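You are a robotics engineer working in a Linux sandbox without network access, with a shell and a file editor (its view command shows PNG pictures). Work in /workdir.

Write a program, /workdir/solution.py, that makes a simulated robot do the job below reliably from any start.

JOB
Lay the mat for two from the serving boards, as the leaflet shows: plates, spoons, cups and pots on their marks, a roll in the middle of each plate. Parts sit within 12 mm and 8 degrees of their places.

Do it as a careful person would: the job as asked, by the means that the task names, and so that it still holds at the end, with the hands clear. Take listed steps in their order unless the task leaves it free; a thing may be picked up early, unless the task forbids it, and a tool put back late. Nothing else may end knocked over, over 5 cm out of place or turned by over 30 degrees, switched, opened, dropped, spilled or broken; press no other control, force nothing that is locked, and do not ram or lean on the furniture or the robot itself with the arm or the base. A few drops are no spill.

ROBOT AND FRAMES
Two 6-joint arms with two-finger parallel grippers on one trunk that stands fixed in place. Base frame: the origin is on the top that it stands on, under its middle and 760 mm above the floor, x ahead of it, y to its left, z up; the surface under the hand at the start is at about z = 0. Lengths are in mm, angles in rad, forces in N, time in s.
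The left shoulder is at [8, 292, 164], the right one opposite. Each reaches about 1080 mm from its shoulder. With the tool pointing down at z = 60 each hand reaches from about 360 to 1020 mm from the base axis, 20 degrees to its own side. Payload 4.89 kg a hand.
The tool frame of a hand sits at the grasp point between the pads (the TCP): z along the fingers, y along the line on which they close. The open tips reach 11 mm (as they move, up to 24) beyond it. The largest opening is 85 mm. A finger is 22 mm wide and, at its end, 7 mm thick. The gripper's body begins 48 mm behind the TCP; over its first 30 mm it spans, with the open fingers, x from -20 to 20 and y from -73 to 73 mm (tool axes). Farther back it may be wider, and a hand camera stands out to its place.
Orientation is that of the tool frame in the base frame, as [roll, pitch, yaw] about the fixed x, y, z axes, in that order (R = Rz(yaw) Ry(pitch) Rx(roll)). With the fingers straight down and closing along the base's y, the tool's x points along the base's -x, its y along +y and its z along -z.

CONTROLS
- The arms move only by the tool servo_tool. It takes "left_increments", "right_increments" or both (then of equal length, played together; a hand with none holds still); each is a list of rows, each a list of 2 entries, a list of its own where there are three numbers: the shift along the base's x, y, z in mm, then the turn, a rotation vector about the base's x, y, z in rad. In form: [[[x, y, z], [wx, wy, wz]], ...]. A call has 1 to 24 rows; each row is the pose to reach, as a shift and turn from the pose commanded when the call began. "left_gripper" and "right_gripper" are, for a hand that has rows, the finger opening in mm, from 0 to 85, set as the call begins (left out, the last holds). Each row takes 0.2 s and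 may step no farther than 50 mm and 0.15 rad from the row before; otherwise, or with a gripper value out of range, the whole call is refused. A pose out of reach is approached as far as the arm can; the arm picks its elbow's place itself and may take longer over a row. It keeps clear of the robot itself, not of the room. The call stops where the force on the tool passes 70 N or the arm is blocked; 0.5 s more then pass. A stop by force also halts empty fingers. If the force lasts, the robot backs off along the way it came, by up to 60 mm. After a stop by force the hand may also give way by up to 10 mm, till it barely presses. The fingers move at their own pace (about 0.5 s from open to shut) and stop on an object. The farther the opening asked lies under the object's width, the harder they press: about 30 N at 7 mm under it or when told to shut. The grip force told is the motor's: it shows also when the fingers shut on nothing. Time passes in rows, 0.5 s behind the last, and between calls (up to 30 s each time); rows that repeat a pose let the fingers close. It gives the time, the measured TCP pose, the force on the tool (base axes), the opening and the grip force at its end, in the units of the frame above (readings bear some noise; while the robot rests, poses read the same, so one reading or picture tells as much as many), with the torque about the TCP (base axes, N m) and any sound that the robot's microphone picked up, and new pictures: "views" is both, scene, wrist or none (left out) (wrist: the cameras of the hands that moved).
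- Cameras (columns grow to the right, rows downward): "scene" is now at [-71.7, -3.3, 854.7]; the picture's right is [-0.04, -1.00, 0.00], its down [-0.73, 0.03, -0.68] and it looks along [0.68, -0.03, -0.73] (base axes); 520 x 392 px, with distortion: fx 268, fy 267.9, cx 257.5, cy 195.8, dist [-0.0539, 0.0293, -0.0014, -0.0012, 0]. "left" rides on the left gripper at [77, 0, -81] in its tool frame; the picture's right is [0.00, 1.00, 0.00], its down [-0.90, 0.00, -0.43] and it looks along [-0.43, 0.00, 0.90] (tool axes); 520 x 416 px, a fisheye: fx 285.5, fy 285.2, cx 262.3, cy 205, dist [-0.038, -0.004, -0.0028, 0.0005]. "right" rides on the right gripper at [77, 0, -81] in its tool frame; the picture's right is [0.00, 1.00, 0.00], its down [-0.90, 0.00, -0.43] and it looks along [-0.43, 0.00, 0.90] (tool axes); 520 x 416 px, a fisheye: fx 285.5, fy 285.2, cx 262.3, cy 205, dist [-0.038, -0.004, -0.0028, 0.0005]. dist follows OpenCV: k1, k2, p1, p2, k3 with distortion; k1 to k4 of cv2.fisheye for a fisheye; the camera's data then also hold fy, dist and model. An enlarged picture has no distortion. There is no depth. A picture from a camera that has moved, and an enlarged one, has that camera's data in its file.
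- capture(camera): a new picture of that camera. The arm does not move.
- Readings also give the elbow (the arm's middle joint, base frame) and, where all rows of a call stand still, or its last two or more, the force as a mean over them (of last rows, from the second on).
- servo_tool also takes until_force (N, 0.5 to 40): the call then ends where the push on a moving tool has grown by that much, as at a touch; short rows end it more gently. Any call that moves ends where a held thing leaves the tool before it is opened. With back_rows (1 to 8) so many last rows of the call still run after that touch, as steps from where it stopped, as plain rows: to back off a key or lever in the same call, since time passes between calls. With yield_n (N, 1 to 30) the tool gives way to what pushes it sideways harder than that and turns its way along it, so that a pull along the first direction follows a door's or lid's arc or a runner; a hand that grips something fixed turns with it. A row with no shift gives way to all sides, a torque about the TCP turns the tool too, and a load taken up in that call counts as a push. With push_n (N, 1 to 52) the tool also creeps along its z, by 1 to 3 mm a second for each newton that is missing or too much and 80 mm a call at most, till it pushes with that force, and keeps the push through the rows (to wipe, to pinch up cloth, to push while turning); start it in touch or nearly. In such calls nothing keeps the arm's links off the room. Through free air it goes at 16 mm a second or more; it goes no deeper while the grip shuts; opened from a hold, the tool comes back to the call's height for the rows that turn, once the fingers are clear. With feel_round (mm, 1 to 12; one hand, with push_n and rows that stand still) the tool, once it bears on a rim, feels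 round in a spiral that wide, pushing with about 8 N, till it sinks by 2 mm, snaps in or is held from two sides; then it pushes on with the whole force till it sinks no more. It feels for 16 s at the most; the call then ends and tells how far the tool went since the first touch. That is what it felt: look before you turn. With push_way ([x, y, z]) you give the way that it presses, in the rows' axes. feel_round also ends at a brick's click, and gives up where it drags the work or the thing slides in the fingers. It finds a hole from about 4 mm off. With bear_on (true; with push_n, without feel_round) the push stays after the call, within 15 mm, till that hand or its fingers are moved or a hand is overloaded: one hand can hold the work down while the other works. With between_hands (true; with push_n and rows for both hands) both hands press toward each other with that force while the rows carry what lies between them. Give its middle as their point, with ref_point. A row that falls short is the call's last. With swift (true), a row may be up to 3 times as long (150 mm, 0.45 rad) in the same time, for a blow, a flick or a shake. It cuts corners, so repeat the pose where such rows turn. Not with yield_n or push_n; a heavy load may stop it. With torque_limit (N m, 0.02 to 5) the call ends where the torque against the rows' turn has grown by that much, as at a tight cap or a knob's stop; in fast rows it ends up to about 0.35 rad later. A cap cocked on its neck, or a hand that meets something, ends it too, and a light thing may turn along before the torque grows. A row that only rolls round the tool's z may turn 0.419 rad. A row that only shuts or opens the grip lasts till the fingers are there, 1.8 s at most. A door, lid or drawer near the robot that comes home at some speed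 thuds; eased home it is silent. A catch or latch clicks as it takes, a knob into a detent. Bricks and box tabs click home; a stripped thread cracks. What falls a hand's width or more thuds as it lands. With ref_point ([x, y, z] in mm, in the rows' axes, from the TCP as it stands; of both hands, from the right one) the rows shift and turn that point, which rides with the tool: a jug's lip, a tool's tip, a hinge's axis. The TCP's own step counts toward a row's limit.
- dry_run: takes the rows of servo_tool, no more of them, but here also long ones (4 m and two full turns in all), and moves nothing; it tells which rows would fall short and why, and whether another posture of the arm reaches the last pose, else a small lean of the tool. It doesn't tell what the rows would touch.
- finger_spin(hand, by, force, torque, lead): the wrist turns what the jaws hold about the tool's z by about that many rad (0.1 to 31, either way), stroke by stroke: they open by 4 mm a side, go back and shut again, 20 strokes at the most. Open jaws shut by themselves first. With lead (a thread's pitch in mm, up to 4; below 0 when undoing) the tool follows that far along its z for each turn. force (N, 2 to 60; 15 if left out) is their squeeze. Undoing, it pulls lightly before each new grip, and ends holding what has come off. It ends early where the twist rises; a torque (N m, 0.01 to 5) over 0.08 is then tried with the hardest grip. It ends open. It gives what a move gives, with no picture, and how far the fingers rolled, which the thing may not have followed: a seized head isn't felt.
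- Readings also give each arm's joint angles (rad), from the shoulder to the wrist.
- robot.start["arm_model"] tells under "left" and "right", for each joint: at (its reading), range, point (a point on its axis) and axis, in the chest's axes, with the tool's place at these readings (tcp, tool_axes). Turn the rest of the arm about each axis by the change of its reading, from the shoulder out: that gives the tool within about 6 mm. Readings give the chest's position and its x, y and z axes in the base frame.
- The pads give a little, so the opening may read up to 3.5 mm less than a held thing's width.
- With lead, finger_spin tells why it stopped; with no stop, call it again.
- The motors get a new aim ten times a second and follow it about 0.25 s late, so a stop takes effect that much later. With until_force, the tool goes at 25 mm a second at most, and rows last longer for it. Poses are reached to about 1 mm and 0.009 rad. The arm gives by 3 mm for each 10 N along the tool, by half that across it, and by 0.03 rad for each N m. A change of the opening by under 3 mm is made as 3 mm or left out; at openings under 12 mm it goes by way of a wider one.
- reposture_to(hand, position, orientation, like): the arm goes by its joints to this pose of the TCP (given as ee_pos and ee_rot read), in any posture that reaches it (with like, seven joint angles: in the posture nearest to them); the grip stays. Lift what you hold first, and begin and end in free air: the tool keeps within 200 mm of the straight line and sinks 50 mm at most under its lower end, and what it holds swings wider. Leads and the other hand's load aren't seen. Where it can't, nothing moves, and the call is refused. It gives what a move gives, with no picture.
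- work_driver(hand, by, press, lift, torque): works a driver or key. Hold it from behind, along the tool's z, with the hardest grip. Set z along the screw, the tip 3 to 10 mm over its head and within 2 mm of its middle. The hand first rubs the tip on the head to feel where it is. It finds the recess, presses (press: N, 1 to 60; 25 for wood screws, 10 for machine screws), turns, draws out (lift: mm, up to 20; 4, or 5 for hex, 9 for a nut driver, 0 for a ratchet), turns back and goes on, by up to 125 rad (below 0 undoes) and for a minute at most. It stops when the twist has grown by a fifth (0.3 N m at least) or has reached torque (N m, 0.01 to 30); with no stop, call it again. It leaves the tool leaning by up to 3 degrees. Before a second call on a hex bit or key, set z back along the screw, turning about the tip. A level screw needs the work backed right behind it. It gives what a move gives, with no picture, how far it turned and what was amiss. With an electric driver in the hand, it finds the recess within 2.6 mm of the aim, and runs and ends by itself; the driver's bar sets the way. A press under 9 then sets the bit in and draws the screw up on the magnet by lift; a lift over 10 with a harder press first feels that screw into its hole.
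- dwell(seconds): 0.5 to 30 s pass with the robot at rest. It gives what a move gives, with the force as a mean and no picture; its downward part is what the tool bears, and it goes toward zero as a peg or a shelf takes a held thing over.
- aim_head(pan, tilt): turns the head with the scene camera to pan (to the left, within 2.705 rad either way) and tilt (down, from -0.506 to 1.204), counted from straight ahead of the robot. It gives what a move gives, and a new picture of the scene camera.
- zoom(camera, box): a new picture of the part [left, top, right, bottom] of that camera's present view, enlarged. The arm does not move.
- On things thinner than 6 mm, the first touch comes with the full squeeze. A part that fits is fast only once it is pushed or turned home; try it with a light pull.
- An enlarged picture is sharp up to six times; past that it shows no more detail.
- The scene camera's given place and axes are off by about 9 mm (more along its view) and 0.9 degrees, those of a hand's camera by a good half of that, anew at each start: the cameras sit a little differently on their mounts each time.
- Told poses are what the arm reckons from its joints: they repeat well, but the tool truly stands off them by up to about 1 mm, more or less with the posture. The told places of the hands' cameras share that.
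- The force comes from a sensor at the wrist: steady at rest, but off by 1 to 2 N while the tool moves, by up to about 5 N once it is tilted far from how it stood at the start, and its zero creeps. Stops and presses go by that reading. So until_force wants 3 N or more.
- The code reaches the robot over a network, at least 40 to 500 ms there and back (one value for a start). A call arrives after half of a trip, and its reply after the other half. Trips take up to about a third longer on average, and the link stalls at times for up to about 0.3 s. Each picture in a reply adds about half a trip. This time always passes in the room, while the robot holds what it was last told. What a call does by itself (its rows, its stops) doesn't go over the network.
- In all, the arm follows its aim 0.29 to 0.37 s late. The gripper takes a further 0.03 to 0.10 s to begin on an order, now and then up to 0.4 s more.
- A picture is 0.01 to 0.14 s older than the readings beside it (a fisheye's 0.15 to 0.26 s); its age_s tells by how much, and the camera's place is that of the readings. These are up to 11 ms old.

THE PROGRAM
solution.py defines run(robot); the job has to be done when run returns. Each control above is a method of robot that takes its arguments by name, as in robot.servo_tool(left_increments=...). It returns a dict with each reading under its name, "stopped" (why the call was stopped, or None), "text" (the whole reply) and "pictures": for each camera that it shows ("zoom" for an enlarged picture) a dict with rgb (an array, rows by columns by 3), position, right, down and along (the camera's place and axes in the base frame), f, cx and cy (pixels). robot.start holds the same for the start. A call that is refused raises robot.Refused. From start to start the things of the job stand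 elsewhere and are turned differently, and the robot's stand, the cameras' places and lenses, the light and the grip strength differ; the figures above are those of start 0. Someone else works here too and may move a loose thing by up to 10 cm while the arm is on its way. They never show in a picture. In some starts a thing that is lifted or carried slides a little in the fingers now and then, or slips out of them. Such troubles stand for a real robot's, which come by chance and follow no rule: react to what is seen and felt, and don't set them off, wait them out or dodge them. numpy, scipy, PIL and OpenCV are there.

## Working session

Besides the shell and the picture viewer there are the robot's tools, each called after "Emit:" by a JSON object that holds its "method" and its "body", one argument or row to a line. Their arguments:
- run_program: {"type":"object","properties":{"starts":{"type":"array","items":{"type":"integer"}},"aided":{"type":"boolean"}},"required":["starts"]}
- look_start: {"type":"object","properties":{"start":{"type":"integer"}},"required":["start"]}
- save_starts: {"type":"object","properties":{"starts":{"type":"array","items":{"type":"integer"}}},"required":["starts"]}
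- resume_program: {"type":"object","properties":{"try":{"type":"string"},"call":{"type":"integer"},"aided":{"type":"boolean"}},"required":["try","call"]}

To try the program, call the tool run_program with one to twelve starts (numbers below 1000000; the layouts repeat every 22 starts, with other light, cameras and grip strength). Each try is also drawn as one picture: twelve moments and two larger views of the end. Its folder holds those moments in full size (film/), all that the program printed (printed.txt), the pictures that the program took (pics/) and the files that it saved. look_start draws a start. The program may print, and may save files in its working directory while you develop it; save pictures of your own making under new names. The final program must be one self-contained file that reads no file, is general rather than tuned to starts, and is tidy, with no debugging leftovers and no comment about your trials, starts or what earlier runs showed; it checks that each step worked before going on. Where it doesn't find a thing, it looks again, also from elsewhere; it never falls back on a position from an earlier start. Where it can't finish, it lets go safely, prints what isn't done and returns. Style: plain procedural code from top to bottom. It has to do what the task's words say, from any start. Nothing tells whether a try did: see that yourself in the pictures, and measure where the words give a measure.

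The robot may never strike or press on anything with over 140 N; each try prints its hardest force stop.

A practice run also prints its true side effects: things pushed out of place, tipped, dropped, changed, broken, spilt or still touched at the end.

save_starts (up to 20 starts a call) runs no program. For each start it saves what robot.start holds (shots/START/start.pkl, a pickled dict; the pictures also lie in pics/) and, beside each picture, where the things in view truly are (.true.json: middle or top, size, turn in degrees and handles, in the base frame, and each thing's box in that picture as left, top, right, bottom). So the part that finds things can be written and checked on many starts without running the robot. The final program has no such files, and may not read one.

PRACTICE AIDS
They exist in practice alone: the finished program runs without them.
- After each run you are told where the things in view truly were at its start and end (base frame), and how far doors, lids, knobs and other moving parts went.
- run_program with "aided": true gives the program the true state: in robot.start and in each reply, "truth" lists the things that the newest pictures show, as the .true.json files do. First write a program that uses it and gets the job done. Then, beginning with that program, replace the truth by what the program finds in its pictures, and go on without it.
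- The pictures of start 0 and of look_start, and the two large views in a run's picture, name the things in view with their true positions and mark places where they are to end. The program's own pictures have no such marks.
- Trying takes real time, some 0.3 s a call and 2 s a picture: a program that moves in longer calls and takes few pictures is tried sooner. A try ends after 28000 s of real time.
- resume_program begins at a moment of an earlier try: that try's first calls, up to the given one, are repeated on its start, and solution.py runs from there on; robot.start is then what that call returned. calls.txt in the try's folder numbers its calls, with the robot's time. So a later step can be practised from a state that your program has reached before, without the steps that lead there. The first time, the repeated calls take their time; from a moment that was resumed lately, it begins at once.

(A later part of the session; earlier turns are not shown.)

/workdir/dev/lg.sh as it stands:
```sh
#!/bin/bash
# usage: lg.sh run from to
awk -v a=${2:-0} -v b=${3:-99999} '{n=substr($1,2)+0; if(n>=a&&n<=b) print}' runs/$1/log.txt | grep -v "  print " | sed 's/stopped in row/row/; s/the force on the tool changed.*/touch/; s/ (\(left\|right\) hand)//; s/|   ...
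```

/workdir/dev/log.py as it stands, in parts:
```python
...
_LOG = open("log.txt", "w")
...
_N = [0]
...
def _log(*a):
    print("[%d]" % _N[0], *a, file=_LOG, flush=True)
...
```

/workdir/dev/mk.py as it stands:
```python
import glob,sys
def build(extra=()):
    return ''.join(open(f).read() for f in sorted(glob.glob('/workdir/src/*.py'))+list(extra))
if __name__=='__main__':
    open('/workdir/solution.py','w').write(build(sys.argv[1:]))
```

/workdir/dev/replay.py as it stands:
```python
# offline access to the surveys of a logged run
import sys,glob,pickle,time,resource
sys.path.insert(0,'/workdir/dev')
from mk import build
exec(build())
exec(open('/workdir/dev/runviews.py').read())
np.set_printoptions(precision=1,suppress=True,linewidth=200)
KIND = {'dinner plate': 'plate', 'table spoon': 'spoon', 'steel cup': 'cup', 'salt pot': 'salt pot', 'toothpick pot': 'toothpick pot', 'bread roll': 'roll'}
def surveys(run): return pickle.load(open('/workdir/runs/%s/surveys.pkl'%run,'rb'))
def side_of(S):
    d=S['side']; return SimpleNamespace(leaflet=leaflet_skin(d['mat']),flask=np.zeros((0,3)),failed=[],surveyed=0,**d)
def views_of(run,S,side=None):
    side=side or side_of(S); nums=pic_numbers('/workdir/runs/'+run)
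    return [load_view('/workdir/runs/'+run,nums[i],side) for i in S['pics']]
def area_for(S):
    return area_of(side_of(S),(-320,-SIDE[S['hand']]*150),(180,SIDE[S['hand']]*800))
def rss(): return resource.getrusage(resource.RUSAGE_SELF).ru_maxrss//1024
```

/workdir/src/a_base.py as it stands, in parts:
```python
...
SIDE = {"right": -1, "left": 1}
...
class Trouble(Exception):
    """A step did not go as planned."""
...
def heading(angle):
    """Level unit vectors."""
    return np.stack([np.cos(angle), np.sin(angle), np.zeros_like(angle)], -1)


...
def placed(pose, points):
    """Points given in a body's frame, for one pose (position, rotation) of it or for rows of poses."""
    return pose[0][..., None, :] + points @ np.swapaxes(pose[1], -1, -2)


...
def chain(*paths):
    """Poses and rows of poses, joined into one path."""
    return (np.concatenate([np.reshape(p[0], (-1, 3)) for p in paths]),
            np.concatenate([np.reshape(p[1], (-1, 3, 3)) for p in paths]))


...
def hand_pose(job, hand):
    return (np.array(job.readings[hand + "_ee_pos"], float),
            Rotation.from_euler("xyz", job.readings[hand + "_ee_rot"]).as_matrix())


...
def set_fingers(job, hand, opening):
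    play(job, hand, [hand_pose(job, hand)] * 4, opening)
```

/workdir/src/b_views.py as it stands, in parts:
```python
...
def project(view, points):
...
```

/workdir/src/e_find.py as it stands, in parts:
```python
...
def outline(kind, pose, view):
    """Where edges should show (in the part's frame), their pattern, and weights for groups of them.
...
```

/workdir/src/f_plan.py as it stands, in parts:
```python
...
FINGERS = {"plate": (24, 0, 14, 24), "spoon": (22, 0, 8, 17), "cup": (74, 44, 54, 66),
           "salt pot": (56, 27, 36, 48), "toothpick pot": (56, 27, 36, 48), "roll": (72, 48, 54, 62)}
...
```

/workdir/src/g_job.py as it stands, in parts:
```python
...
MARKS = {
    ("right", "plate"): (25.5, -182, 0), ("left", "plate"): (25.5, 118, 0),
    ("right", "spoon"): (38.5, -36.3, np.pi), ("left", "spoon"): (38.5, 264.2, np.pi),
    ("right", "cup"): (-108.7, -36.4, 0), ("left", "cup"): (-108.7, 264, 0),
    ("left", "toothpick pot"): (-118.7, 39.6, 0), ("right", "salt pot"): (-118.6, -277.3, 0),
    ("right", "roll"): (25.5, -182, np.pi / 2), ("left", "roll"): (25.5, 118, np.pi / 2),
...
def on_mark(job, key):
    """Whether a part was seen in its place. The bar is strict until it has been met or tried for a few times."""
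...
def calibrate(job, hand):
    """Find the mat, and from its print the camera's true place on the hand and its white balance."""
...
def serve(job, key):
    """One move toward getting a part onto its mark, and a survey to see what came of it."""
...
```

View /workdir/runs/043_start58/film.png

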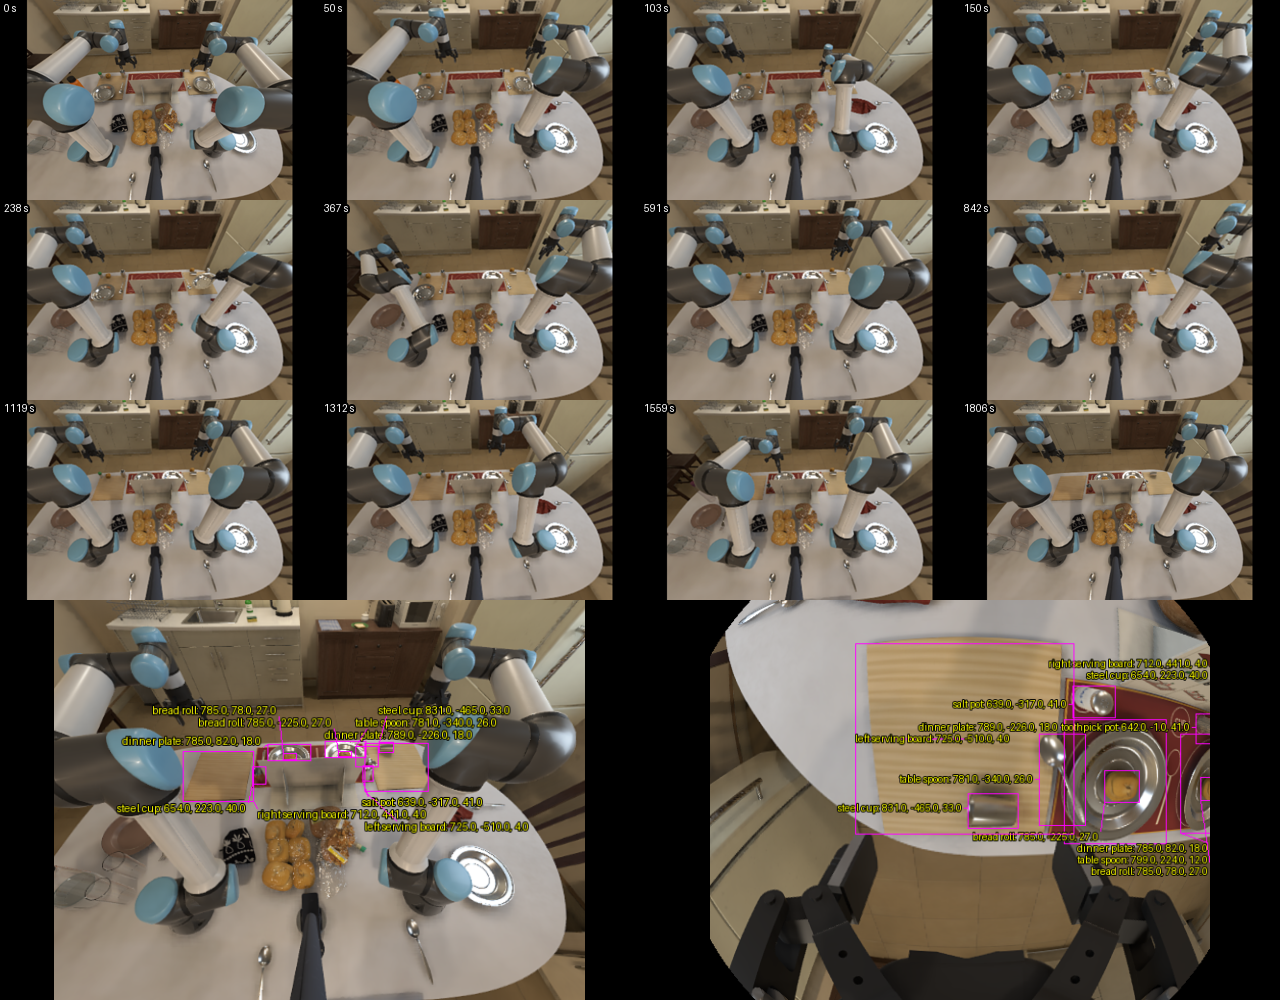

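```bash
cd /workdir && bash dev/lg.sh 043_start58 0 262 190; cat dev/runviews.py; cat dev/sheet.py
```

```text
[20]   locate right 13.6s clock 33.9 board [ 724.  -509.4  8.  0. ] flask 0
[20]  plate  [ 673.5 -543.9   21.5] yaw 0.0 tilt 0 sc 0.36  
[20]  spoon  [ 704.4 -386.1   14.4] yaw 179.9 tilt 0 sc 0.27  
[20]  cup  [ 840.9 -342.  43. ] yaw -3.6 tilt 0 sc 0.38  
[20]  salt pot  [ 858.3 -643.8   44.5] yaw 0.3 tilt 0 sc 0.31  
[20]  roll  [ 906.  -477.9   23.8] yaw 142.9 tilt 0 sc 0.31  
[21]  servo l 4 uf None pos [600.2 159.9 379.9] F [-0.1 -0.4  0.2] w 85.3 ff 0.1 
[38]   locate left 13.2s clock 77.8 board [712.  441.4   8.   -0. ] flask 1980
[38]  plate  [616.4 483.2  21.5] yaw -0.0 tilt 0 sc 0.30  
[38]  spoon  [688.5 316.   14.5] yaw 178.7 tilt 0 sc 0.32  
[38]  cup  [859.4 316.   43.6] yaw -0.1 tilt 0 sc 0.40  
[38]  toothpick pot [854.4 559.3  44.4] yaw 1.6 tilt 0 sc 0.38  
[38]  roll  [860.  486.5  28.3] yaw -168.4 tilt 0 sc 0.47  
[38] MOVE ('right', 'cup') cost 50 [ 840.9 -342.  43. ] -> [ 854.  -551.4   42. ] tool [ 840.9 -342.  59. ] [  0.   0. -10.] [ 854.  -551.4   58. ] [  0.   0. -10.] lift 70
[40]  servo r 6 uf 3.5 pos [ 840.8 -341.7  103.6] F [ 0.1 -0.8  0.2] w 74.1 ff 0.0 
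[41]  close look True [ 2.   0.8 -0. ] 0.22
[42]  servo r 13 uf 3.5 pos [ 840.8 -342.6   59.2] F [-0.4 -0.9  0.8] w 74.1 ff 0.0 
[43]  servo r 4 uf None pos [ 840.7 -342.6   59.3] F [0.2 0.2 1. ] w 55.2 ff 31.2 
[46]  servo r 12 uf None pos [ 847.  -439.   129.3] F [ 0.5  0.  -0.4] w 44.0 ff 0.0 | row 6: the held thing left the tool; the comma []
[52]  holds False 44.0 0.0 [ 0.2  0.3 -0.4] [-4.  8.  1.]
[58]  holds False 44.0 0.1 [ 0.2  0.4 -0.6] [-5.  8.  1.]
[59]  servo r 4 uf None pos [ 846.9 -439.2  129.2] F [ 0.5  0.4 -0.6] w 65.9 ff 0.1 
[60] TROUBLE the right hand was held up on its way (row 6: the held thing left the tool; the commanded pose is now the measured one)
[88]   locate right 9.3s clock 175.9 board [ 724.  -509.4  8.  0. ] flask 0
[88]  plate  [ 673.1 -543.8   21.5] yaw 0.0 tilt 0 sc 0.39  
[88]  spoon  [ 704.6 -385.9   14.4] yaw 179.9 tilt 0 sc 0.28  
[88]  MISSING ('right', 'cup') 0.21750743882279286
[88]  salt pot  [ 858.  -644.  44.8] yaw -0.1 tilt 0 sc 0.28  
[88]  roll  [ 907.1 -478.3   25.1] yaw 144.3 tilt 0 sc 0.41  
[102]   locate right 13.4s clock 208.3 board [ 724.  -509.4  8.  0. ] flask 0
[102]  plate  [ 673.2 -543.8   21.5] yaw 0.0 tilt 0 sc 0.39  
[102]  spoon  [ 704.6 -386.  14.3] yaw 179.9 tilt 0 sc 0.26  
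[102]  cup  [ 830.6 -466.4   32.4] yaw -99.7 tilt 90 sc 0.18  
[102]  salt pot  [ 858.  -644.2   44.7] yaw -0.8 tilt 0 sc 0.30  
[102]  roll  [ 907.1 -478.4   24.7] yaw 144.0 tilt 0 sc 0.41  
[102] MOVE ('right', 'plate') cost 82 [ 673.2 -543.8   21.5] -> [ 785.1 -223.2   17.5] tool [ 645.  -649.  39.3] [ 2.   7.4 -6.4] [ 784.9 -332.1   35.3] [ 0.   7.6 -6.4] lift 160
[104]  servo r 11 uf 3.5 pos [ 635.7 -682.1   78.2] F [ 0.5 -0.8  0. ] w 23.9 ff 0.0 
[105]  close look True [ 0.1  0.6 -0.1] 0.24
[106]  servo r 15 uf 3.5 pos [ 645.7 -648.7   39.9] F [ 1.1 -1.2  0.7] w 23.9 ff 0.0 
[107]  servo r 4 uf None pos [ 645.8 -648.2   41. ] F [-0.4  1.5  3.9] w 14.4 ff 32.8 
[111]  servo r 18 uf 20 pos [ 785.6 -300.6  114. ] F [1.2 0.9 3.5] w 3.2 ff 29.6 
[112]  servo r 18 uf 20 pos [ 785.4 -332.2   36.5] F [0.1 1.3 5.7] w 14.4 ff 33.0 
[113]  servo r 4 uf None pos [ 785.2 -332.  36.1] F [ 0.4 -0.6  0.6] w 23.9 ff 0.1 
[128]   locate right 8.4s clock 282.9 board [ 724.  -509.4  8.  0. ] flask 0
[128]  plate  [ 787.4 -227.  17.5] yaw -0.0 tilt 0 sc 0.43 ON 
[128]  spoon  [ 704.2 -386.  13.9] yaw -180.0 tilt 0 sc 0.25  
[128]  MISSING ('right', 'cup') 0.21942970678322596
[128]  salt pot  [ 858.2 -643.5   44. ] yaw 1.3 tilt 0 sc 0.31  
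[128]  roll  [ 906.4 -478.5   25.5] yaw 144.3 tilt 0 sc 0.39  
[142]   locate right 10.0s clock 314.1 board [ 724.  -509.4  8.  0. ] flask 0
[142]  plate  [ 787.5 -227.  17.5] yaw -0.0 tilt 0 sc 0.44 ON 
[142]  spoon  [ 704.7 -386.1   14.5] yaw 180.0 tilt 0 sc 0.26  
[142]  MISSING ('right', 'cup') 0.10268616404059275
[142]  salt pot  [ 858.1 -643.9   45.1] yaw -1.4 tilt 0 sc 0.29  
[142]  roll  [ 907.1 -478.2   25. ] yaw 145.0 tilt 0 sc 0.41  
[156]   locate right 15.0s clock 347.3 board [ 724.  -509.4  8.  0. ] flask 0
[156]  plate  [ 787.5 -227.1   17.5] yaw -0.0 tilt 0 sc 0.44 ON 
[156]  spoon  [ 704.8 -386.1   14.5] yaw 180.0 tilt 0 sc 0.25  
[156]  MISSING ('right', 'cup') 0.10222394964256161
[156]  salt pot  [ 858.1 -644.  45. ] yaw -1.3 tilt 0 sc 0.31  
[156]  roll  [ 907.2 -478.3   24.8] yaw 144.7 tilt 0 sc 0.41  
[156] MOVE ('left', 'plate') cost 95 [616.4 483.2  21.5] -> [785.1  77.8  17.5] tool [693.5 560.2  39.3] [-5.4 -5.4 -6.4] [756.8 183.   35.3] [ 2.  -7.4 -6.4] lift 235
[158]  servo l 11 uf 3.5 pos [717.8 584.5  77.8] F [-2.4 -0.7  0.6] w 24.4 ff 0.0 
[159]  close look True [-0.1  1.1  1.7] 0.26
[160]  servo l 15 uf 3.5 pos [693.5 560.1  39.5] F [-1.8 -0.4  0.5] w 24.4 ff 0.0 
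[161]  servo l 4 uf None pos [693.4 559.9  40.9] F [-2.  -1.8  2.8] w 15.5 ff 33.1 
[165]  servo l 23 uf 20 pos [766.2 150.6 140.9] F [ 1.9 -0.4 -0.9] w 2.4 ff 27.7 
[166]  servo l 24 uf 20 pos [756.5 184.3  37.8] F [1.3 3.3 5.7] w 13.6 ff 33.3 
[167]  servo l 4 uf None pos [756.7 184.3  39.2] F [ 2.1 -1.2  0.4] w 23.9 ff 0.2 
[182]   locate left 3.2s clock 427.4 board [708.  441.4   8.  0. ] flask 1980
[182]  plate  [791.4  76.   17.5] yaw -74.9 tilt 0 sc 0.50  
[182]  spoon  [688.7 315.8  14.8] yaw 178.6 tilt 0 sc 0.33  
[182]  cup  [859.8 315.7  43.3] yaw -2.9 tilt 0 sc 0.42  
[182]  toothpick pot [854.4 559.5  44.3] yaw 3.5 tilt 0 sc 0.37  
[182]  roll  [860.2 486.4  27.9] yaw -168.2 tilt 0 sc 0.50  
[182] MOVE ('left', 'plate') cost 29 [791.4  76.   17.5] -> [785.1  77.8  17.5] tool [736.8 170.3  35.3] [ 3.8 -6.6 -6.4] [730.5 172.1  35.3] [ 3.8 -6.6 -6.4] lift 125
[185]  servo l 11 uf 3.5 pos [719.  200.2  74.8] F [ 2.4 -0.3  0.7] w 23.9 ff 0.1 
[186]  close look True [0.  1.4 0.5] 0.29
[187]  servo l 15 uf 3.5 pos [737.3 170.4  35.6] F [ 2.1 -0.3  0.8] w 23.9 ff 0.1 
[188]  servo l 4 uf None pos [737.4 169.8  37.1] F [ 2.8 -2.1  3.2] w 14.0 ff 33.3 
[192]  servo l 15 uf 20 pos [742.4 152.1 103.4] F [ 3.7 -0.8  5.2] w 4.8 ff 30.2 
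[193]  servo l 15 uf 20 pos [731.1 173.1  36.2] F [1.7 0.  5.2] w 14.4 ff 33.4 
[194]  servo l 4 uf None pos [730.9 172.8  37.6] F [2.7 0.2 0.3] w 24.4 ff 0.1 
[210]   locate left 3.6s clock 494.2 board [708.  441.4   8.  0. ] flask 1980
[210]  plate  [784.3  82.1  17.5] yaw -59.9 tilt 0 sc 0.50 ON 
[210]  spoon  [688.5 315.7  14.6] yaw 178.6 tilt 0 sc 0.33  
[210]  cup  [859.6 315.7  43.3] yaw -4.5 tilt 0 sc 0.42  
[210]  toothpick pot [854.4 559.5  44.5] yaw 5.9 tilt 0 sc 0.39  
[210]  roll  [860.4 486.2  28.2] yaw -167.9 tilt 0 sc 0.49  
[210] MOVE ('right', 'spoon') cost 46 [ 704.8 -386.1   14.5] -> [798.3 -77.5  12.5] tool [ 704.8 -386.1   35.2] [  0.   0. -10.] [798.3 -77.5  33.1] [  0.   0. -10.] lift 110
[212]  servo r 10 uf 3.5 pos [ 704.9 -387.1   80.6] F [-0.1 -0.5  1.1] w 22.4 ff 0.1 
[213]  close look True [-0.2 -0.2  1.4] 0.26
[214]  servo r 13 uf 3.5 pos [ 704.3 -386.3   35.2] F [-0.1 -1.   0.5] w 22.4 ff 0.1 
[215]  servo r 4 uf None pos [ 704.3 -386.3   35.3] F [ 0.3 -0.9  0.6] w 8.4 ff 32.8 
[218]  servo r 17 uf None pos [ 736.2 -281.8  145. ] F [-0.1 -0.9  0.5] w 0.0 ff 24.0 | row 6: the held thing left the tool; the comma []
[218]  holds False 0.0 24.0 [-0.1 -0.9  0.5] [14. -5. -1.]
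[218]  holds False 0.0 24.0 [-0.1 -0.9  0.5] [14. -5. -1.]
[219]  servo r 4 uf None pos [ 736.2 -281.9  144.9] F [-0.5 -0.9  0.9] w 16.8 ff 0.0 
[220] TROUBLE the right hand was held up on its way (row 6: the held thing left the tool; the commanded pose is now the measured one)
[248]   locate right 20.4s clock 566.7 board [ 724.  -509.4  8.  0. ] flask 0
[248]  plate  [ 787.5 -227.1   17.5] yaw -0.0 tilt 0 sc 0.44 ON 
[248]  spoon  [ 781.4 -341.5   18.7] yaw -151.0 tilt 0 sc 0.20  
[248]  MISSING ('right', 'cup') 0.11168183964808891
[248]  salt pot  [ 858.2 -644.2   45. ] yaw -1.6 tilt 0 sc 0.29  
[248]  roll  [ 907.1 -478.3   25. ] yaw 144.6 tilt 0 sc 0.42  
[262]   locate right 27.5s clock 610.4 board [ 724.  -509.4  8.  0. ] flask 0
[262]  plate  [ 787.6 -227.2   17.5] yaw -0.0 tilt 0 sc 0.44 ON 
[262]  spoon  [ 781.2 -341.3   18.8] yaw -150.7 tilt 0 sc 0.21  
[262]  MISSING ('right', 'cup') 0.10099068147287144
[262]  salt pot  [ 858.2 -644.1   45.1] yaw -1.1 tilt 0 sc 0.31  
[262]  roll  [ 907.1 -478.4   24.9] yaw 144.2 tilt 0 sc 0.42  
import json,os
def load_view(run,n,side,opening=85):
    f=glob.glob('%s/pics/%03d_*.json'%(run,n))[0]
    p=json.load(open(f)); p['rgb']=cv2.imread(f[:-4]+'png')[...,::-1].copy()
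    y=np.array(p['right']); d=np.array(p['down']); a=np.array(p['along'])
    x=unit(-0.9*d-0.43*a); z=np.cross(x,y); R=np.stack([x,y,z],1)
    pos=np.array(p['position'])-R@[77,0,-81]
    v=make_view(p,(pos,R),opening,side); v.rgb=p['rgb']; v.pose=(pos,R); return v
def pic_numbers(run):
    return sorted({int(os.path.basename(f).split('_')[0]) for f in glob.glob(run+'/pics/*.json')})
import sys,glob,os,cv2,numpy as np
def nums(run): return sorted({int(os.path.basename(f).split('_')[0]) for f in glob.glob(run+'/pics/*.png')})
def sheet(run,ns,out,cols=4,w=390):
    ims=[]
    for n in ns:
        f=glob.glob('%s/pics/%03d_*.png'%(run,n))[0]; im=cv2.imread(f); im=cv2.resize(im,(w,int(w*0.9)),interpolation=cv2.INTER_AREA); cv2.putText(im,str(n),(5,20),0,0.6,(0,255,255),2); ims.append(im)
    while len(ims)%cols: ims.append(ims[0]*0)
    cv2.imwrite(out,np.vstack([np.hstack(ims[i:i+cols]) for i in range(0,len(ims),cols)]))
if __name__=='__main__':
    run=sys.argv[1]; a,b=int(sys.argv[2]),int(sys.argv[3])
    sheet(run,[n for n in nums(run) if a<=n<=b],'/workdir/v/sheet.png')
```

```bash
cd /workdir && python - <<'E'
import pickle
S=pickle.load(open('runs/043_start58/surveys.pkl','rb'))
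for i,s in enumerate(S): print(i,s['hand'],s['pics'][0],s['pics'][-1],len(s['pics']))
E
python dev/sheet.py runs/043_start58 0 0 2>/dev/null; ls runs/043_start58/pics | head -20; ls runs/043_start58/pics | wc -l; ls dev; grep -l "slipped\|left the tool" runs/*/printed.txt
```

```text
0 right 2 9 8
1 left 11 18 8
2 right 20 33 14
3 right 20 40 21
4 right 42 48 7
5 right 42 55 14
6 right 42 62 21
7 left 64 70 7
8 left 72 78 7
9 right 80 93 14
10 right 80 100 21
11 right 101 114 14
12 right 101 121 21
13 right 122 135 14
14 right 122 142 21
15 right 143 156 14
16 right 143 163 21
17 left 165 171 7
18 right 172 185 14
19 right 172 192 21
20 right 193 206 14
21 right 193 213 21
22 right 214 227 14
23 right 214 234 21
24 right 235 248 14
25 left 250 256 7
26 left 258 264 7
27 right 266 272 7
28 right 274 280 7
29 left 282 288 7
30 right 289 295 7
000_left.json
000_left.png
000_right.json
000_right.png
000_scene.json
000_scene.png
005_right.json
005_right.png
007_zoom.json
007_zoom.png
010_zoom.json
010_zoom.png
012_zoom.json
012_zoom.png
015_zoom.json
015_zoom.png
017_zoom.json
017_zoom.png
020_zoom.json
020_zoom.png
596
cal.pkl
common.py
draw.py
ed.py
layouts.pkl
layouts.py
lg.sh
log.py
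mk.py
quick.py
replay.py
rolls.sh
rolltop.npy
runviews.py
sheet.py
simjob.py
slides.py
t_cal.py
t_cov.py
t_cp.py
t_dbg.py
t_dim.py
t_find.py
t_lie.py
t_loc.py
t_marg.py
t_mem.py
t_plan.py
t_roll.py
t_sp.py
t_v.py
x_arg.txt
x_lift.py
x_roll.py
x_slide.py
x_sq.py
runs/016_start20/printed.txt
runs/019_start13/printed.txt
runs/019_start7/printed.txt
runs/019_start8/printed.txt
runs/021_start7/printed.txt
runs/022_start13/printed.txt
runs/023_start58/printed.txt
runs/023_start65/printed.txt
runs/023_start70/printed.txt
runs/033_start72/printed.txt
runs/033_start74/printed.txt
runs/033_start81/printed.txt
runs/043_start58/printed.txt
runs/043_start85/printed.txt
runs/043_start87/printed.txt
```

```bash
cd /workdir && cat > dev/crop.py <<'E'
# crops around a 3D point in the views of a survey:  crop.py RUN survey x y z [half_mm]
import sys
exec(open('/workdir/dev/replay.py').read())
def crops(views, p, half=70, size=260, draw=None, cols=5):
    ims=[]
    for v in views:
        c=project(v,np.array(p,float)); d=(np.array(p)-v.place)@v.axes[2]
        if d<50 or not (0<c[0]<v.rgb.shape[1] and 0<c[1]<v.rgb.shape[0]): continue
        s=size/2/(half*v.focal[0]/d)
        M=np.array([[s,0,size/2-s*c[0]],[0,s,size/2-s*c[1]]])
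        im=cv2.warpAffine(v.rgb[...,::-1],M,(size,size),flags=cv2.INTER_CUBIC)
        for kind,pose,col in draw or []:
            pts=outline(kind,pose,v)[0]; px=project(v,placed(pose,pts))@M[:,:2].T+M[:,2]
            for q in px: cv2.circle(im,(int(q[0]),int(q[1])),1,col,-1)
        ims.append(im)
    if not ims: return np.zeros((size,size*cols,3),np.uint8)
    while len(ims)%cols: ims.append(ims[0]*0)
    return np.vstack([np.hstack(ims[i:i+cols]) for i in range(0,len(ims),cols)])
if __name__=='__main__':
    run=sys.argv[1]; S=surveys(run)[int(sys.argv[2])]; views=views_of(run,S)
    cv2.imwrite('/workdir/v/crop.png',crops(views,[float(a) for a in sys.argv[3:6]],float(sys.argv[6]) if len(sys.argv)>6 else 70))
E
python dev/crop.py 043_start58 10 831 -465 33; for r in 043_start85 043_start87 033_start74 033_start81 033_start76; do echo == $r; grep -B3 -A8 "TROUBLE" runs/$r/log.txt | grep -v "print\|servo\|holds" | cut -c1-150; done
```

```text
== 043_start85
[214] TROUBLE the left hand was held up on its way (stopped in row 11 (left hand): the held thing left the tool; the commanded pose is now the measure
[242]   locate left 11.5s clock 547.8 board [742.1 430.    8.    0. ] flask 1980
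[242]      plate         [789.2  81.8  17.5] yaw -90.0 tilt 0 sc 0.55 ON 
[242]      spoon         [800.5 224.4  11.1] yaw 179.3 tilt 0 sc 0.41 ON 
[242]      cup           [654.5 224.1  40.2] yaw -2.8 tilt 0 sc 0.35 ON 
[242]      toothpick pot [820.1 346.6  26.2] yaw -55.2 tilt 90 sc 0.21    
[242]      roll          [870.4 400.7  28.3] yaw -179.1 tilt 0 sc 0.48    
[242] MOVE ('left', 'toothpick pot') cost 81 [820.1 346.6  26.2] -> [643.3  -0.2  41. ] tool [826.8 337.   34.3] [-3.3  4.7 -8.2] [650.3   3.8  52.7] 
== 043_start87
[264] TROUBLE the left hand was held up on its way (stopped in row 8 (left hand): the held thing left the tool; the commanded pose is now the measured
[292]   locate left 12.3s clock 712.5 board [741.2 428.7   8.    0. ] flask 1980
[292]      plate         [784.9  79.1  17.5] yaw -75.0 tilt 0 sc 0.63 ON 
[292]      spoon         [800.1 222.7  11.8] yaw 179.1 tilt 0 sc 0.47 ON 
[292]      cup           [649.9 221.   37.1] yaw -3.7 tilt 5 sc 0.35 ON 
[292]      toothpick pot [767.2 463.3  26.6] yaw 146.1 tilt 90 sc 0.36    
[292]      roll          [897.3 390.9  27.7] yaw -4.4 tilt 0 sc 0.55    
[292] MOVE ('left', 'toothpick pot') cost 63 [767.2 463.3  26.6] -> [642.5  -1.6  41. ] tool [757.7 469.7  34.3] [ 4.8 -3.2 -8.2] [649.1   2.2  52.4] 
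== 033_start74
[122] TROUBLE the left hand was held up on its way (stopped in row 8 (left hand): the held thing left the tool; the commanded pose is now the measured
[150]   locate left 8.6s clock 346.1 board [741.  328.7   8.    0. ] flask 1980
[150]      plate         [784.9 -21.3  17.5] yaw -60.0 tilt 0 sc 0.55 ON 
[150]      spoon         [701.9 193.2  12.8] yaw -31.0 tilt 0 sc 0.30    
[150]      cup           [890.8 199.8  44. ] yaw 2.2 tilt 0 sc 0.38    
[150]      toothpick pot [860.4 470.6  43.4] yaw 20.2 tilt 0 sc 0.44    
[150]      roll          [865.8 346.2  28.8] yaw -16.6 tilt 0 sc 0.59    
[150] MOVE ('left', 'spoon') cost 59 [701.9 193.2  12.8] -> [799.3 123.   12.5] tool [701.9 193.2  35.2] [  0.   0. -10.] [799.3 123.   34.9] [  0.   
== 033_start81
[280] TROUBLE the right hand was held up on its way (stopped in row 7 (right hand): the held thing left the tool; the commanded pose is now the measur
[308]   locate right 4.5s clock 752.5 board [ 723.5 -557.8    8.     0. ] flask 0
[308]      plate         [ 785.4 -275.7   17.5] yaw 0.0 tilt 0 sc 0.51 ON 
[308]      spoon         [ 797.2 -127.3   11.7] yaw 179.9 tilt 0 sc 0.40 ON 
[308]      cup           [ 649.1 -126.1   37.3] yaw -4.2 tilt 0 sc 0.45 ON 
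[308]      salt pot      [ 640.8 -366.4   41.2] yaw 70.0 tilt 0 sc 0.40 ON 
[308]      roll          [ 877.1 -585.3   28.1] yaw 131.2 tilt 0 sc 0.51    
[308] MOVE ('right', 'roll') cost 44 [ 877.1 -585.3   28.1] -> [ 785.2 -273.8   26.5] tool [ 877.1 -585.3   35.1] [  0.   0. -10.] [ 785.2 -273.8   33
--
[330] TROUBLE the right hand was held up on its way (stopped in row 7 (right hand): the held thing left the tool; the commanded pose is now the measur
[358]   locate right 4.2s clock 851.1 board [ 723.5 -557.8    8.     0. ] flask 0
[358]      plate         [ 785.4 -275.7   17.5] yaw 0.0 tilt 0 sc 0.51 ON 
[358]      spoon         [ 797.3 -127.1   11.5] yaw 179.9 tilt 0 sc 0.40 ON 
[358]      cup           [ 649.4 -126.2   37.5] yaw -3.3 tilt 0 sc 0.47 ON 
[358]      salt pot      [ 640.7 -366.3   41.2] yaw 68.3 tilt 0 sc 0.41 ON 
[358]      roll          [ 876.6 -585.3   27.6] yaw 131.5 tilt 0 sc 0.48    
[358] MOVE ('right', 'roll') cost 44 [ 876.6 -585.3   27.6] -> [ 785.1 -273.7   26.5] tool [ 876.6 -585.3   34.6] [  0.   0. -10.] [ 785.1 -273.7   33
--
[406] TROUBLE the left hand was held up on its way (stopped in row 6 (left hand): the held thing left the tool; the commanded pose is now the measured
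[434]   locate left 4.7s clock 1008.1 board [740.4 379.6   8.    0. ] flask 1980
[434]      plate         [783.2  29.   17.5] yaw -60.1 tilt 0 sc 0.58 ON 
[434]      spoon         [798.  173.   12.3] yaw 179.9 tilt 0 sc 0.43 ON 
[434]      cup           [649.5 171.1  38.5] yaw -6.2 tilt 0 sc 0.39 ON 
[434]      toothpick pot [640.7 -52.3  41.1] yaw -6.8 tilt 0 sc 0.43 ON 
[434]      roll          [870.3 349.8  27.4] yaw -179.0 tilt 0 sc 0.55    
[434] MOVE ('left', 'roll') cost 45 [870.3 349.8  27.4] -> [784.7  28.1  26.5] tool [870.3 349.8  34.4] [  0.   0. -10.] [784.7  28.1  33.5] [  0.   0
--
[455] TROUBLE the left hand was held up on its way (stopped in row 7 (left hand): the held thing left the tool; the commanded pose is now the measured
[483]   locate left 5.0s clock 1100.2 board [740.4 379.6   8.    0. ] flask 1980
[483]      plate         [783.3  29.   17.5] yaw -60.1 tilt 0 sc 0.58 ON 
[483]      spoon         [798.1 173.   11.8] yaw 179.9 tilt 0 sc 0.44 ON 
[483]      cup           [649.3 171.1  38.2] yaw -9.2 tilt 0 sc 0.39 ON 
[483]      toothpick pot [640.2 -55.8  42.3] yaw -7.9 tilt 0 sc 0.46 ON 
[483]      roll          [869.9 349.7  27. ] yaw -178.8 tilt 0 sc 0.54    
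[483] MOVE ('left', 'roll') cost 45 [869.9 349.7  27. ] -> [784.7  28.1  26.5] tool [869.9 349.7  34. ] [  0.   0. -10.] [784.7  28.1  33.5] [  0.   0
== 033_start76
```

View /workdir/v/crop.png

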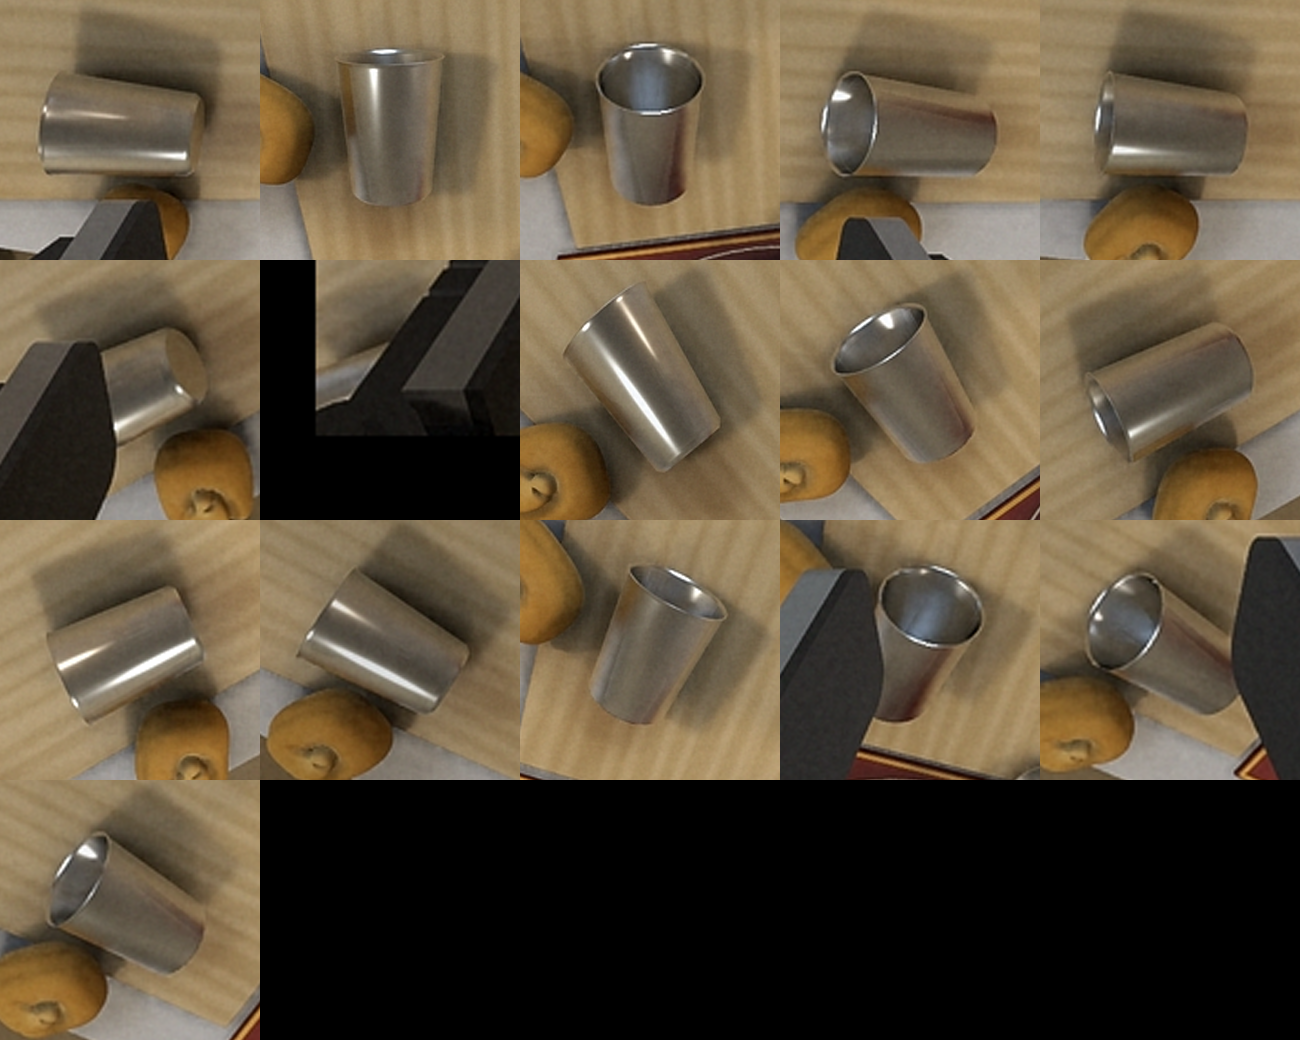

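```bash
cd /workdir && cat dev/mk.py && cat > dev/x_drop.py <<'E'


# ---- development: let parts fall on purpose, to collect the states they end in
_follow = follow
_DROP = SimpleNamespace(plan=None, rng=None)
def follow(job, hand, path, step=40.0, opening=None):
    if _DROP.plan is None or path is not _DROP.plan.path:
        return _follow(job, hand, path, step, opening)
    kind = _DROP.plan.key[1]; _DROP.plan = None; rng = _DROP.rng
    n = int(len(path[0]) * rng.uniform(0.2, 0.9)) + 1
    _follow(job, hand, (path[0][:n], path[1][:n]), step)
    pos, rot = hand_pose(job, hand)
    tip = 0 if kind == "plate" else rng.uniform(0, 0.3)
    _follow(job, hand, chain((pos + [0, 0, rng.uniform(0, 15)], Rotation.from_rotvec(heading(np.array(rng.uniform(0, 7))) * tip).as_matrix() @ rot)), step)
    _log("DROP", hand, kind, pos, "tip %.2f" % tip)
    set_fingers(job, hand, FINGERS[kind][0])
    raise Trouble(f"the {kind} was dropped")
_carry_out2 = carry_out
def carry_out(job, plan):
    _DROP.plan = plan if want_drop(job, plan) else None
    _carry_out2(job, plan)
_run2 = run
def run(robot):
    _DROP.rng = np.random.default_rng(int(robot.start["pictures"]["scene"]["rgb"].astype(int).sum()) + SEED)
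    _run2(robot)
print = _log
E
cat > dev/x_collect.py <<'E'
SEED = 0
def want_drop(job, plan):
    return plan.key[1] != "plate" and plan.key == _DROP.key
def lay_the_mat(job):
    for hand in SIDE:
        calibrate(job, hand)
    _DROP.key = None
    for key in MARKS:
        if key[1] == "plate":
            while not on_mark(job, key) and job.tries[key] < 4:
                serve(job, key)
        elif key in job.parts:
            _DROP.key = key
            serve(job, key)
            job.tries[key] = 99
E
python dev/mk.py dev/log.py dev/x_drop.py dev/x_collect.py
```

```text
import glob,sys
def build(extra=()):
    return ''.join(open(f).read() for f in sorted(glob.glob('/workdir/src/*.py'))+list(extra))
if __name__=='__main__':
    open('/workdir/solution.py','w').write(build(sys.argv[1:]))
```

Emit:
{"method": "run_program", "body": {
  "starts": [4],
  "aided": true
}}

```text
start 4: the simulator could not run this start; take another
```

Emit:
{"method": "run_program", "body": {
  "starts": [5],
  "aided": true
}}

```text
start 5: the program crashed; ended at 37 s after 20 calls; force stops 0; side effects: none; picture: runs/045_start5/film.png
truly, at the start (base frame, mm): dinner plate middle [646.0, -544.0, 22.0], turned -87.0 degrees; table spoon middle [691.0, -337.0, 14.0], turned -41.0 degrees; steel cup middle [829.0, -376.0, 44.0], turned -138.0 degrees; bread roll middle [882.0, -514.0, 28.0], turned -70.0 degrees; salt pot middle [847.0, -606.0, 45.0], turned -81.0 degrees; dinner plate middle [669.0, 461.0, 22.0], turned 3.0 degrees; table spoon middle [720.0, 305.0, 16.0], turned 180.0 degrees; steel cup middle [894.0, 267.0, 43.0], turned 179.0 degrees; bread roll middle [894.0, 413.0, 28.0], turned 138.0 degrees; toothpick pot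 middle [862.0, 534.0, 45.0], turned -93.0 degrees; table laying leaflet middle [535.0, -40.0, 143.0], turned 90.0 degrees; left serving board middle [725.0, -510.0, 4.0], turned 90.0 degrees; toothpick tube middle [263.0, -211.0, 11.0], turned -44.0 degrees; printed table mat middle [760.0, -40.0, 2.0], turned 90.0 degrees; bag of snacks middle [296.0, -96.0, 32.0]; lid middle [249.0, -226.0, 11.0], turned -44.0 degrees
truly, at the end (base frame, mm): dinner plate middle [646.0, -544.0, 22.0], turned -87.0 degrees; table spoon middle [691.0, -337.0, 14.0], turned -41.0 degrees; steel cup middle [829.0, -376.0, 44.0], turned -138.0 degrees; bread roll middle [882.0, -514.0, 28.0], turned -70.0 degrees; salt pot middle [847.0, -606.0, 45.0], turned -81.0 degrees; dinner plate middle [669.0, 461.0, 22.0], turned 3.0 degrees; table spoon middle [720.0, 305.0, 16.0], turned 180.0 degrees; steel cup middle [894.0, 267.0, 43.0], turned 179.0 degrees; bread roll middle [894.0, 413.0, 28.0], turned 138.0 degrees; toothpick pot middle [862.0, 534.0, 45.0], turned -93.0 degrees; left serving board middle [725.0, -510.0, 4.0], turned 90.0 degrees; table laying leaflet middle [535.0, -40.0, 143.0], turned 90.0 degrees; red cloth middle [408.0, -651.0, 13.0], its own corners [[357.0, -520.0, 3.0], [330.0, -669.0, 6.0], [351.0, -742.0, 23.0], [466.0, -549.0, 21.0]], 51% lying open
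Traceback (most recent call last):
  File "solution.py", line 1361, in run
    _run2(robot)
    ~~~~~^^^^^^^
  File "solution.py", line 1336, in run
    _run(_Robot(robot))
    ~~~~^^^^^^^^^^^^^^^
  File "solution.py", line 1250, in run
    lay_the_mat(job)
    ~~~~~~~~~~~^^^^^
  File "solution.py", line 1368, in lay_the_mat
    calibrate(job, hand)
    ~~~~~~~~~^^^^^^^^^^^
  File "solution.py", line 1044, in calibrate
    side.mat, correction, share = fit_print(views, side.mat, side.correction)
                                  ~~~~~~~~~^^^^^^^^^^^^^^^^^^^^^^^^^^^^^^^^^^
  File "solution.py", line 1295, in fit_print
    r = _fit_print(*a); _log("  print", r[0] * [1, 1, 1, 1000], r[1], "%.2f" % r[2]); return r
                        ~~~~^^^^^^^^^^^^^^^^^^^^^^^^^^^^^^^^^^^^^^^^^^^^^^^^^^^^^^^^
  File "solution.py", line 1266, in _log
    print("[%d]" % _N[0], *a, file=_LOG, flush=True)
    ~~~~~^^^^^^^^^^^^^^^^^^^^^^^^^^^^^^^^^^^^^^^^^^^
TypeError: _log() got an unexpected keyword argument 'file'
```

```bash
cd /workdir && python - <<'E'
s=open('dev/log.py').read()
s=s.replace('''    print("[%d]" % _N[0], *a, file=_LOG, flush=True)
_print = print''','''    _LOG.write(" ".join(["[%d]" % _N[0]] + [str(x) for x in a]) + "\\n"); _LOG.flush()''')
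open('dev/log.py','w').write(s)
E
python dev/mk.py dev/log.py dev/x_drop.py dev/x_collect.py
```

```text
(no output)
```

Emit:
{"method": "run_program", "body": {
  "starts": [5],
  "aided": true
}}

```text
start 5: the program ran to its end; ended at 1138 s after 493 calls; force stops 0; side effects: none; picture: runs/046_start5/film.png
truly, at the start (base frame, mm): dinner plate middle [646.0, -544.0, 22.0], turned -87.0 degrees; table spoon middle [691.0, -337.0, 14.0], turned -41.0 degrees; steel cup middle [829.0, -376.0, 44.0], turned -138.0 degrees; bread roll middle [882.0, -514.0, 28.0], turned -70.0 degrees; salt pot middle [847.0, -606.0, 45.0], turned -81.0 degrees; dinner plate middle [669.0, 461.0, 22.0], turned 3.0 degrees; table spoon middle [720.0, 305.0, 16.0], turned 180.0 degrees; steel cup middle [894.0, 267.0, 43.0], turned 179.0 degrees; bread roll middle [894.0, 413.0, 28.0], turned 138.0 degrees; toothpick pot middle [862.0, 534.0, 45.0], turned -93.0 degrees; table laying leaflet middle [535.0, -40.0, 143.0], turned 90.0 degrees; left serving board middle [725.0, -510.0, 4.0], turned 90.0 degrees; toothpick tube middle [263.0, -211.0, 11.0], turned -44.0 degrees; printed table mat middle [760.0, -40.0, 2.0], turned 90.0 degrees; bag of snacks middle [296.0, -96.0, 32.0]; lid middle [249.0, -226.0, 11.0], turned -44.0 degrees
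truly, at the end (base frame, mm): dinner plate middle [787.0, -226.0, 18.0], turned -73.0 degrees; table spoon middle [702.0, -296.0, 27.0], turned -96.0 degrees; steel cup middle [712.0, -91.0, 29.0], turned -88.0 degrees; bread roll middle [835.0, -375.0, 28.0], turned 8.0 degrees; salt pot middle [454.0, -490.0, 18.0], turned -158.0 degrees; dinner plate middle [788.0, 75.0, 18.0], turned -102.0 degrees; table spoon middle [763.0, 270.0, 10.0], turned -177.0 degrees; steel cup middle [883.0, 258.0, 29.0], turned 80.0 degrees; bread roll middle [717.0, 218.0, 24.0], turned -12.0 degrees; toothpick pot middle [791.0, 323.0, 26.0], turned -22.0 degrees; left serving board middle [725.0, -510.0, 4.0], turned 90.0 degrees; right serving board middle [740.0, 430.0, 4.0], turned 90.0 degrees; orange flask middle [600.0, 655.0, 124.0], turned -90.0 degrees
```

```bash
cd /workdir; grep "DROP\|MOVE\|TROUBLE\|MISSING\|again" runs/046_start5/log.txt | cut -c1-140; python - <<'E'
import pickle
S=pickle.load(open('runs/046_start5/surveys.pkl','rb'))
print(len(S)); print(S[-1]['truth'][:3])
E
```

```text
[38] MOVE ('right', 'cup') cost 80 [ 828.1 -377.7   43.7] -> [657.9 -26.4  38. ] tool [ 828.1 -377.7   59.7] [-2.2  1.2 -9.7] [657.9 -26.4  
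[64] MOVE ('right', 'plate') cost 65 [ 645.8 -543.8   21.5] -> [ 785.4 -222.4   17.5] tool [ 617.6 -649.1   39.3] [ 2.   7.4 -6.4] [ 785.4 -
[92] MOVE ('left', 'plate') cost 81 [668.4 460.3  21.5] -> [785.9  77.   17.5] tool [591.3 383.2  39.3] [ 5.4  5.4 -6.4] [731.4 171.4  35.3]
[119] MOVE ('right', 'spoon') cost 80 [ 689.5 -336.9   13.8] -> [798.4 -76.7  12.5] tool [ 689.5 -336.9   35.2] [  0.   0. -10.] [798.4 -76.
[128] DROP right spoon [ 713.7 -279.3  104.8] tip 0.17
[137] TROUBLE the spoon was dropped
[137] the spoon was dropped; looking again
[165] MOVE ('left', 'spoon') cost 64 [720.9 304.5  14.8] -> [798.9 223.2  12.5] tool [720.9 304.5  35.2] [  0.   0. -10.] [798.9 223.2  32.9
[174] DROP left spoon [763.4 259.7 165.8] tip 0.22
[183] TROUBLE the spoon was dropped
[183] the spoon was dropped; looking again
[211] MOVE ('right', 'cup') cost 27 [656.  -26.6  37.9] -> [651.2 -76.8  40. ] tool [656.  -26.6  53.9] [-2.5  0.  -9.7] [651.2 -76.8  56. ]
[221] DROP right cup [652.  -68.2 100.7] tip 0.17
[230] TROUBLE the cup was dropped
[230] the cup was dropped; looking again
[259] MOVE ('left', 'cup') cost 35 [893.  264.6  43.8] -> [651.7 223.   40. ] tool [892.9 262.9  59.7] [ 0.   1.1 -9.9] [651.7 223.   56. ] 
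[268] DROP left cup [827.2 252.5 105. ] tip 0.11
[277] TROUBLE the cup was dropped
[277] the cup was dropped; looking again
[305] MOVE ('left', 'toothpick pot') cost 34 [861.3 533.3  43.8] -> [641.7  -1.4  41. ] tool [861.3 533.3  59.8] [-2.1 -1.3 -9.7] [641.7  -1
[315] DROP left toothpick pot [759.9 287.3 129.9] tip 0.29
[324] TROUBLE the toothpick pot was dropped
[324] the toothpick pot was dropped; looking again
[353] MOVE ('right', 'salt pot') cost 33 [ 847.1 -606.4   45.3] -> [ 641.3 -317.7   41. ] tool [ 847.1 -606.4   61.3] [ 0.6  2.4 -9.7] [ 641
[362] DROP right salt pot [ 721.1 -429.4  131.6] tip 0.06
[371] TROUBLE the salt pot was dropped
[371] the salt pot was dropped; looking again
[399] MOVE ('right', 'roll') cost 54 [ 881.2 -514.4   28.5] -> [ 785.9 -224.7   26.5] tool [ 881.2 -514.4   35.5] [  0.   0. -10.] [ 785.9 -
[409] DROP right roll [ 835.  -373.8  105.4] tip 0.02
[418] TROUBLE the roll was dropped
[418] the roll was dropped; looking again
[446] MOVE ('left', 'roll') cost 47 [893.4 412.4  27.2] -> [786.3  75.6  26.5] tool [893.4 412.4  34.2] [  0.   0. -10.] [786.3  75.6  33.5]
[456] DROP left roll [834.6 227.9 134.3] tip 0.09
[465] TROUBLE the roll was dropped
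[465] the roll was dropped; looking again
13
[{'name': 'dinner plate', 'centre': [787.0, -226.0, 18.0], 'size': [230.0, 230.0, 27.0], 'yaw': -73.0, 'tilt': 0, 'foot_top_z': [4.0, 31.0]}, {'name': 'table spoon', 'centre': [702.0, -296.0, 27.0], 'size': [174.0, 40.0, 17.0], 'yaw': -96.0, 'tilt': 11, 'foot_top_z': [2.0, 52.0]}, {'name': 'steel cup', 'centre': [712.0, -91.0, 29.0], 'size': [56.0, 55.0, 72.0], 'yaw': -88.0, 'tilt': 86, 'foot_top_z': [-13.0, 71.0]}]
```

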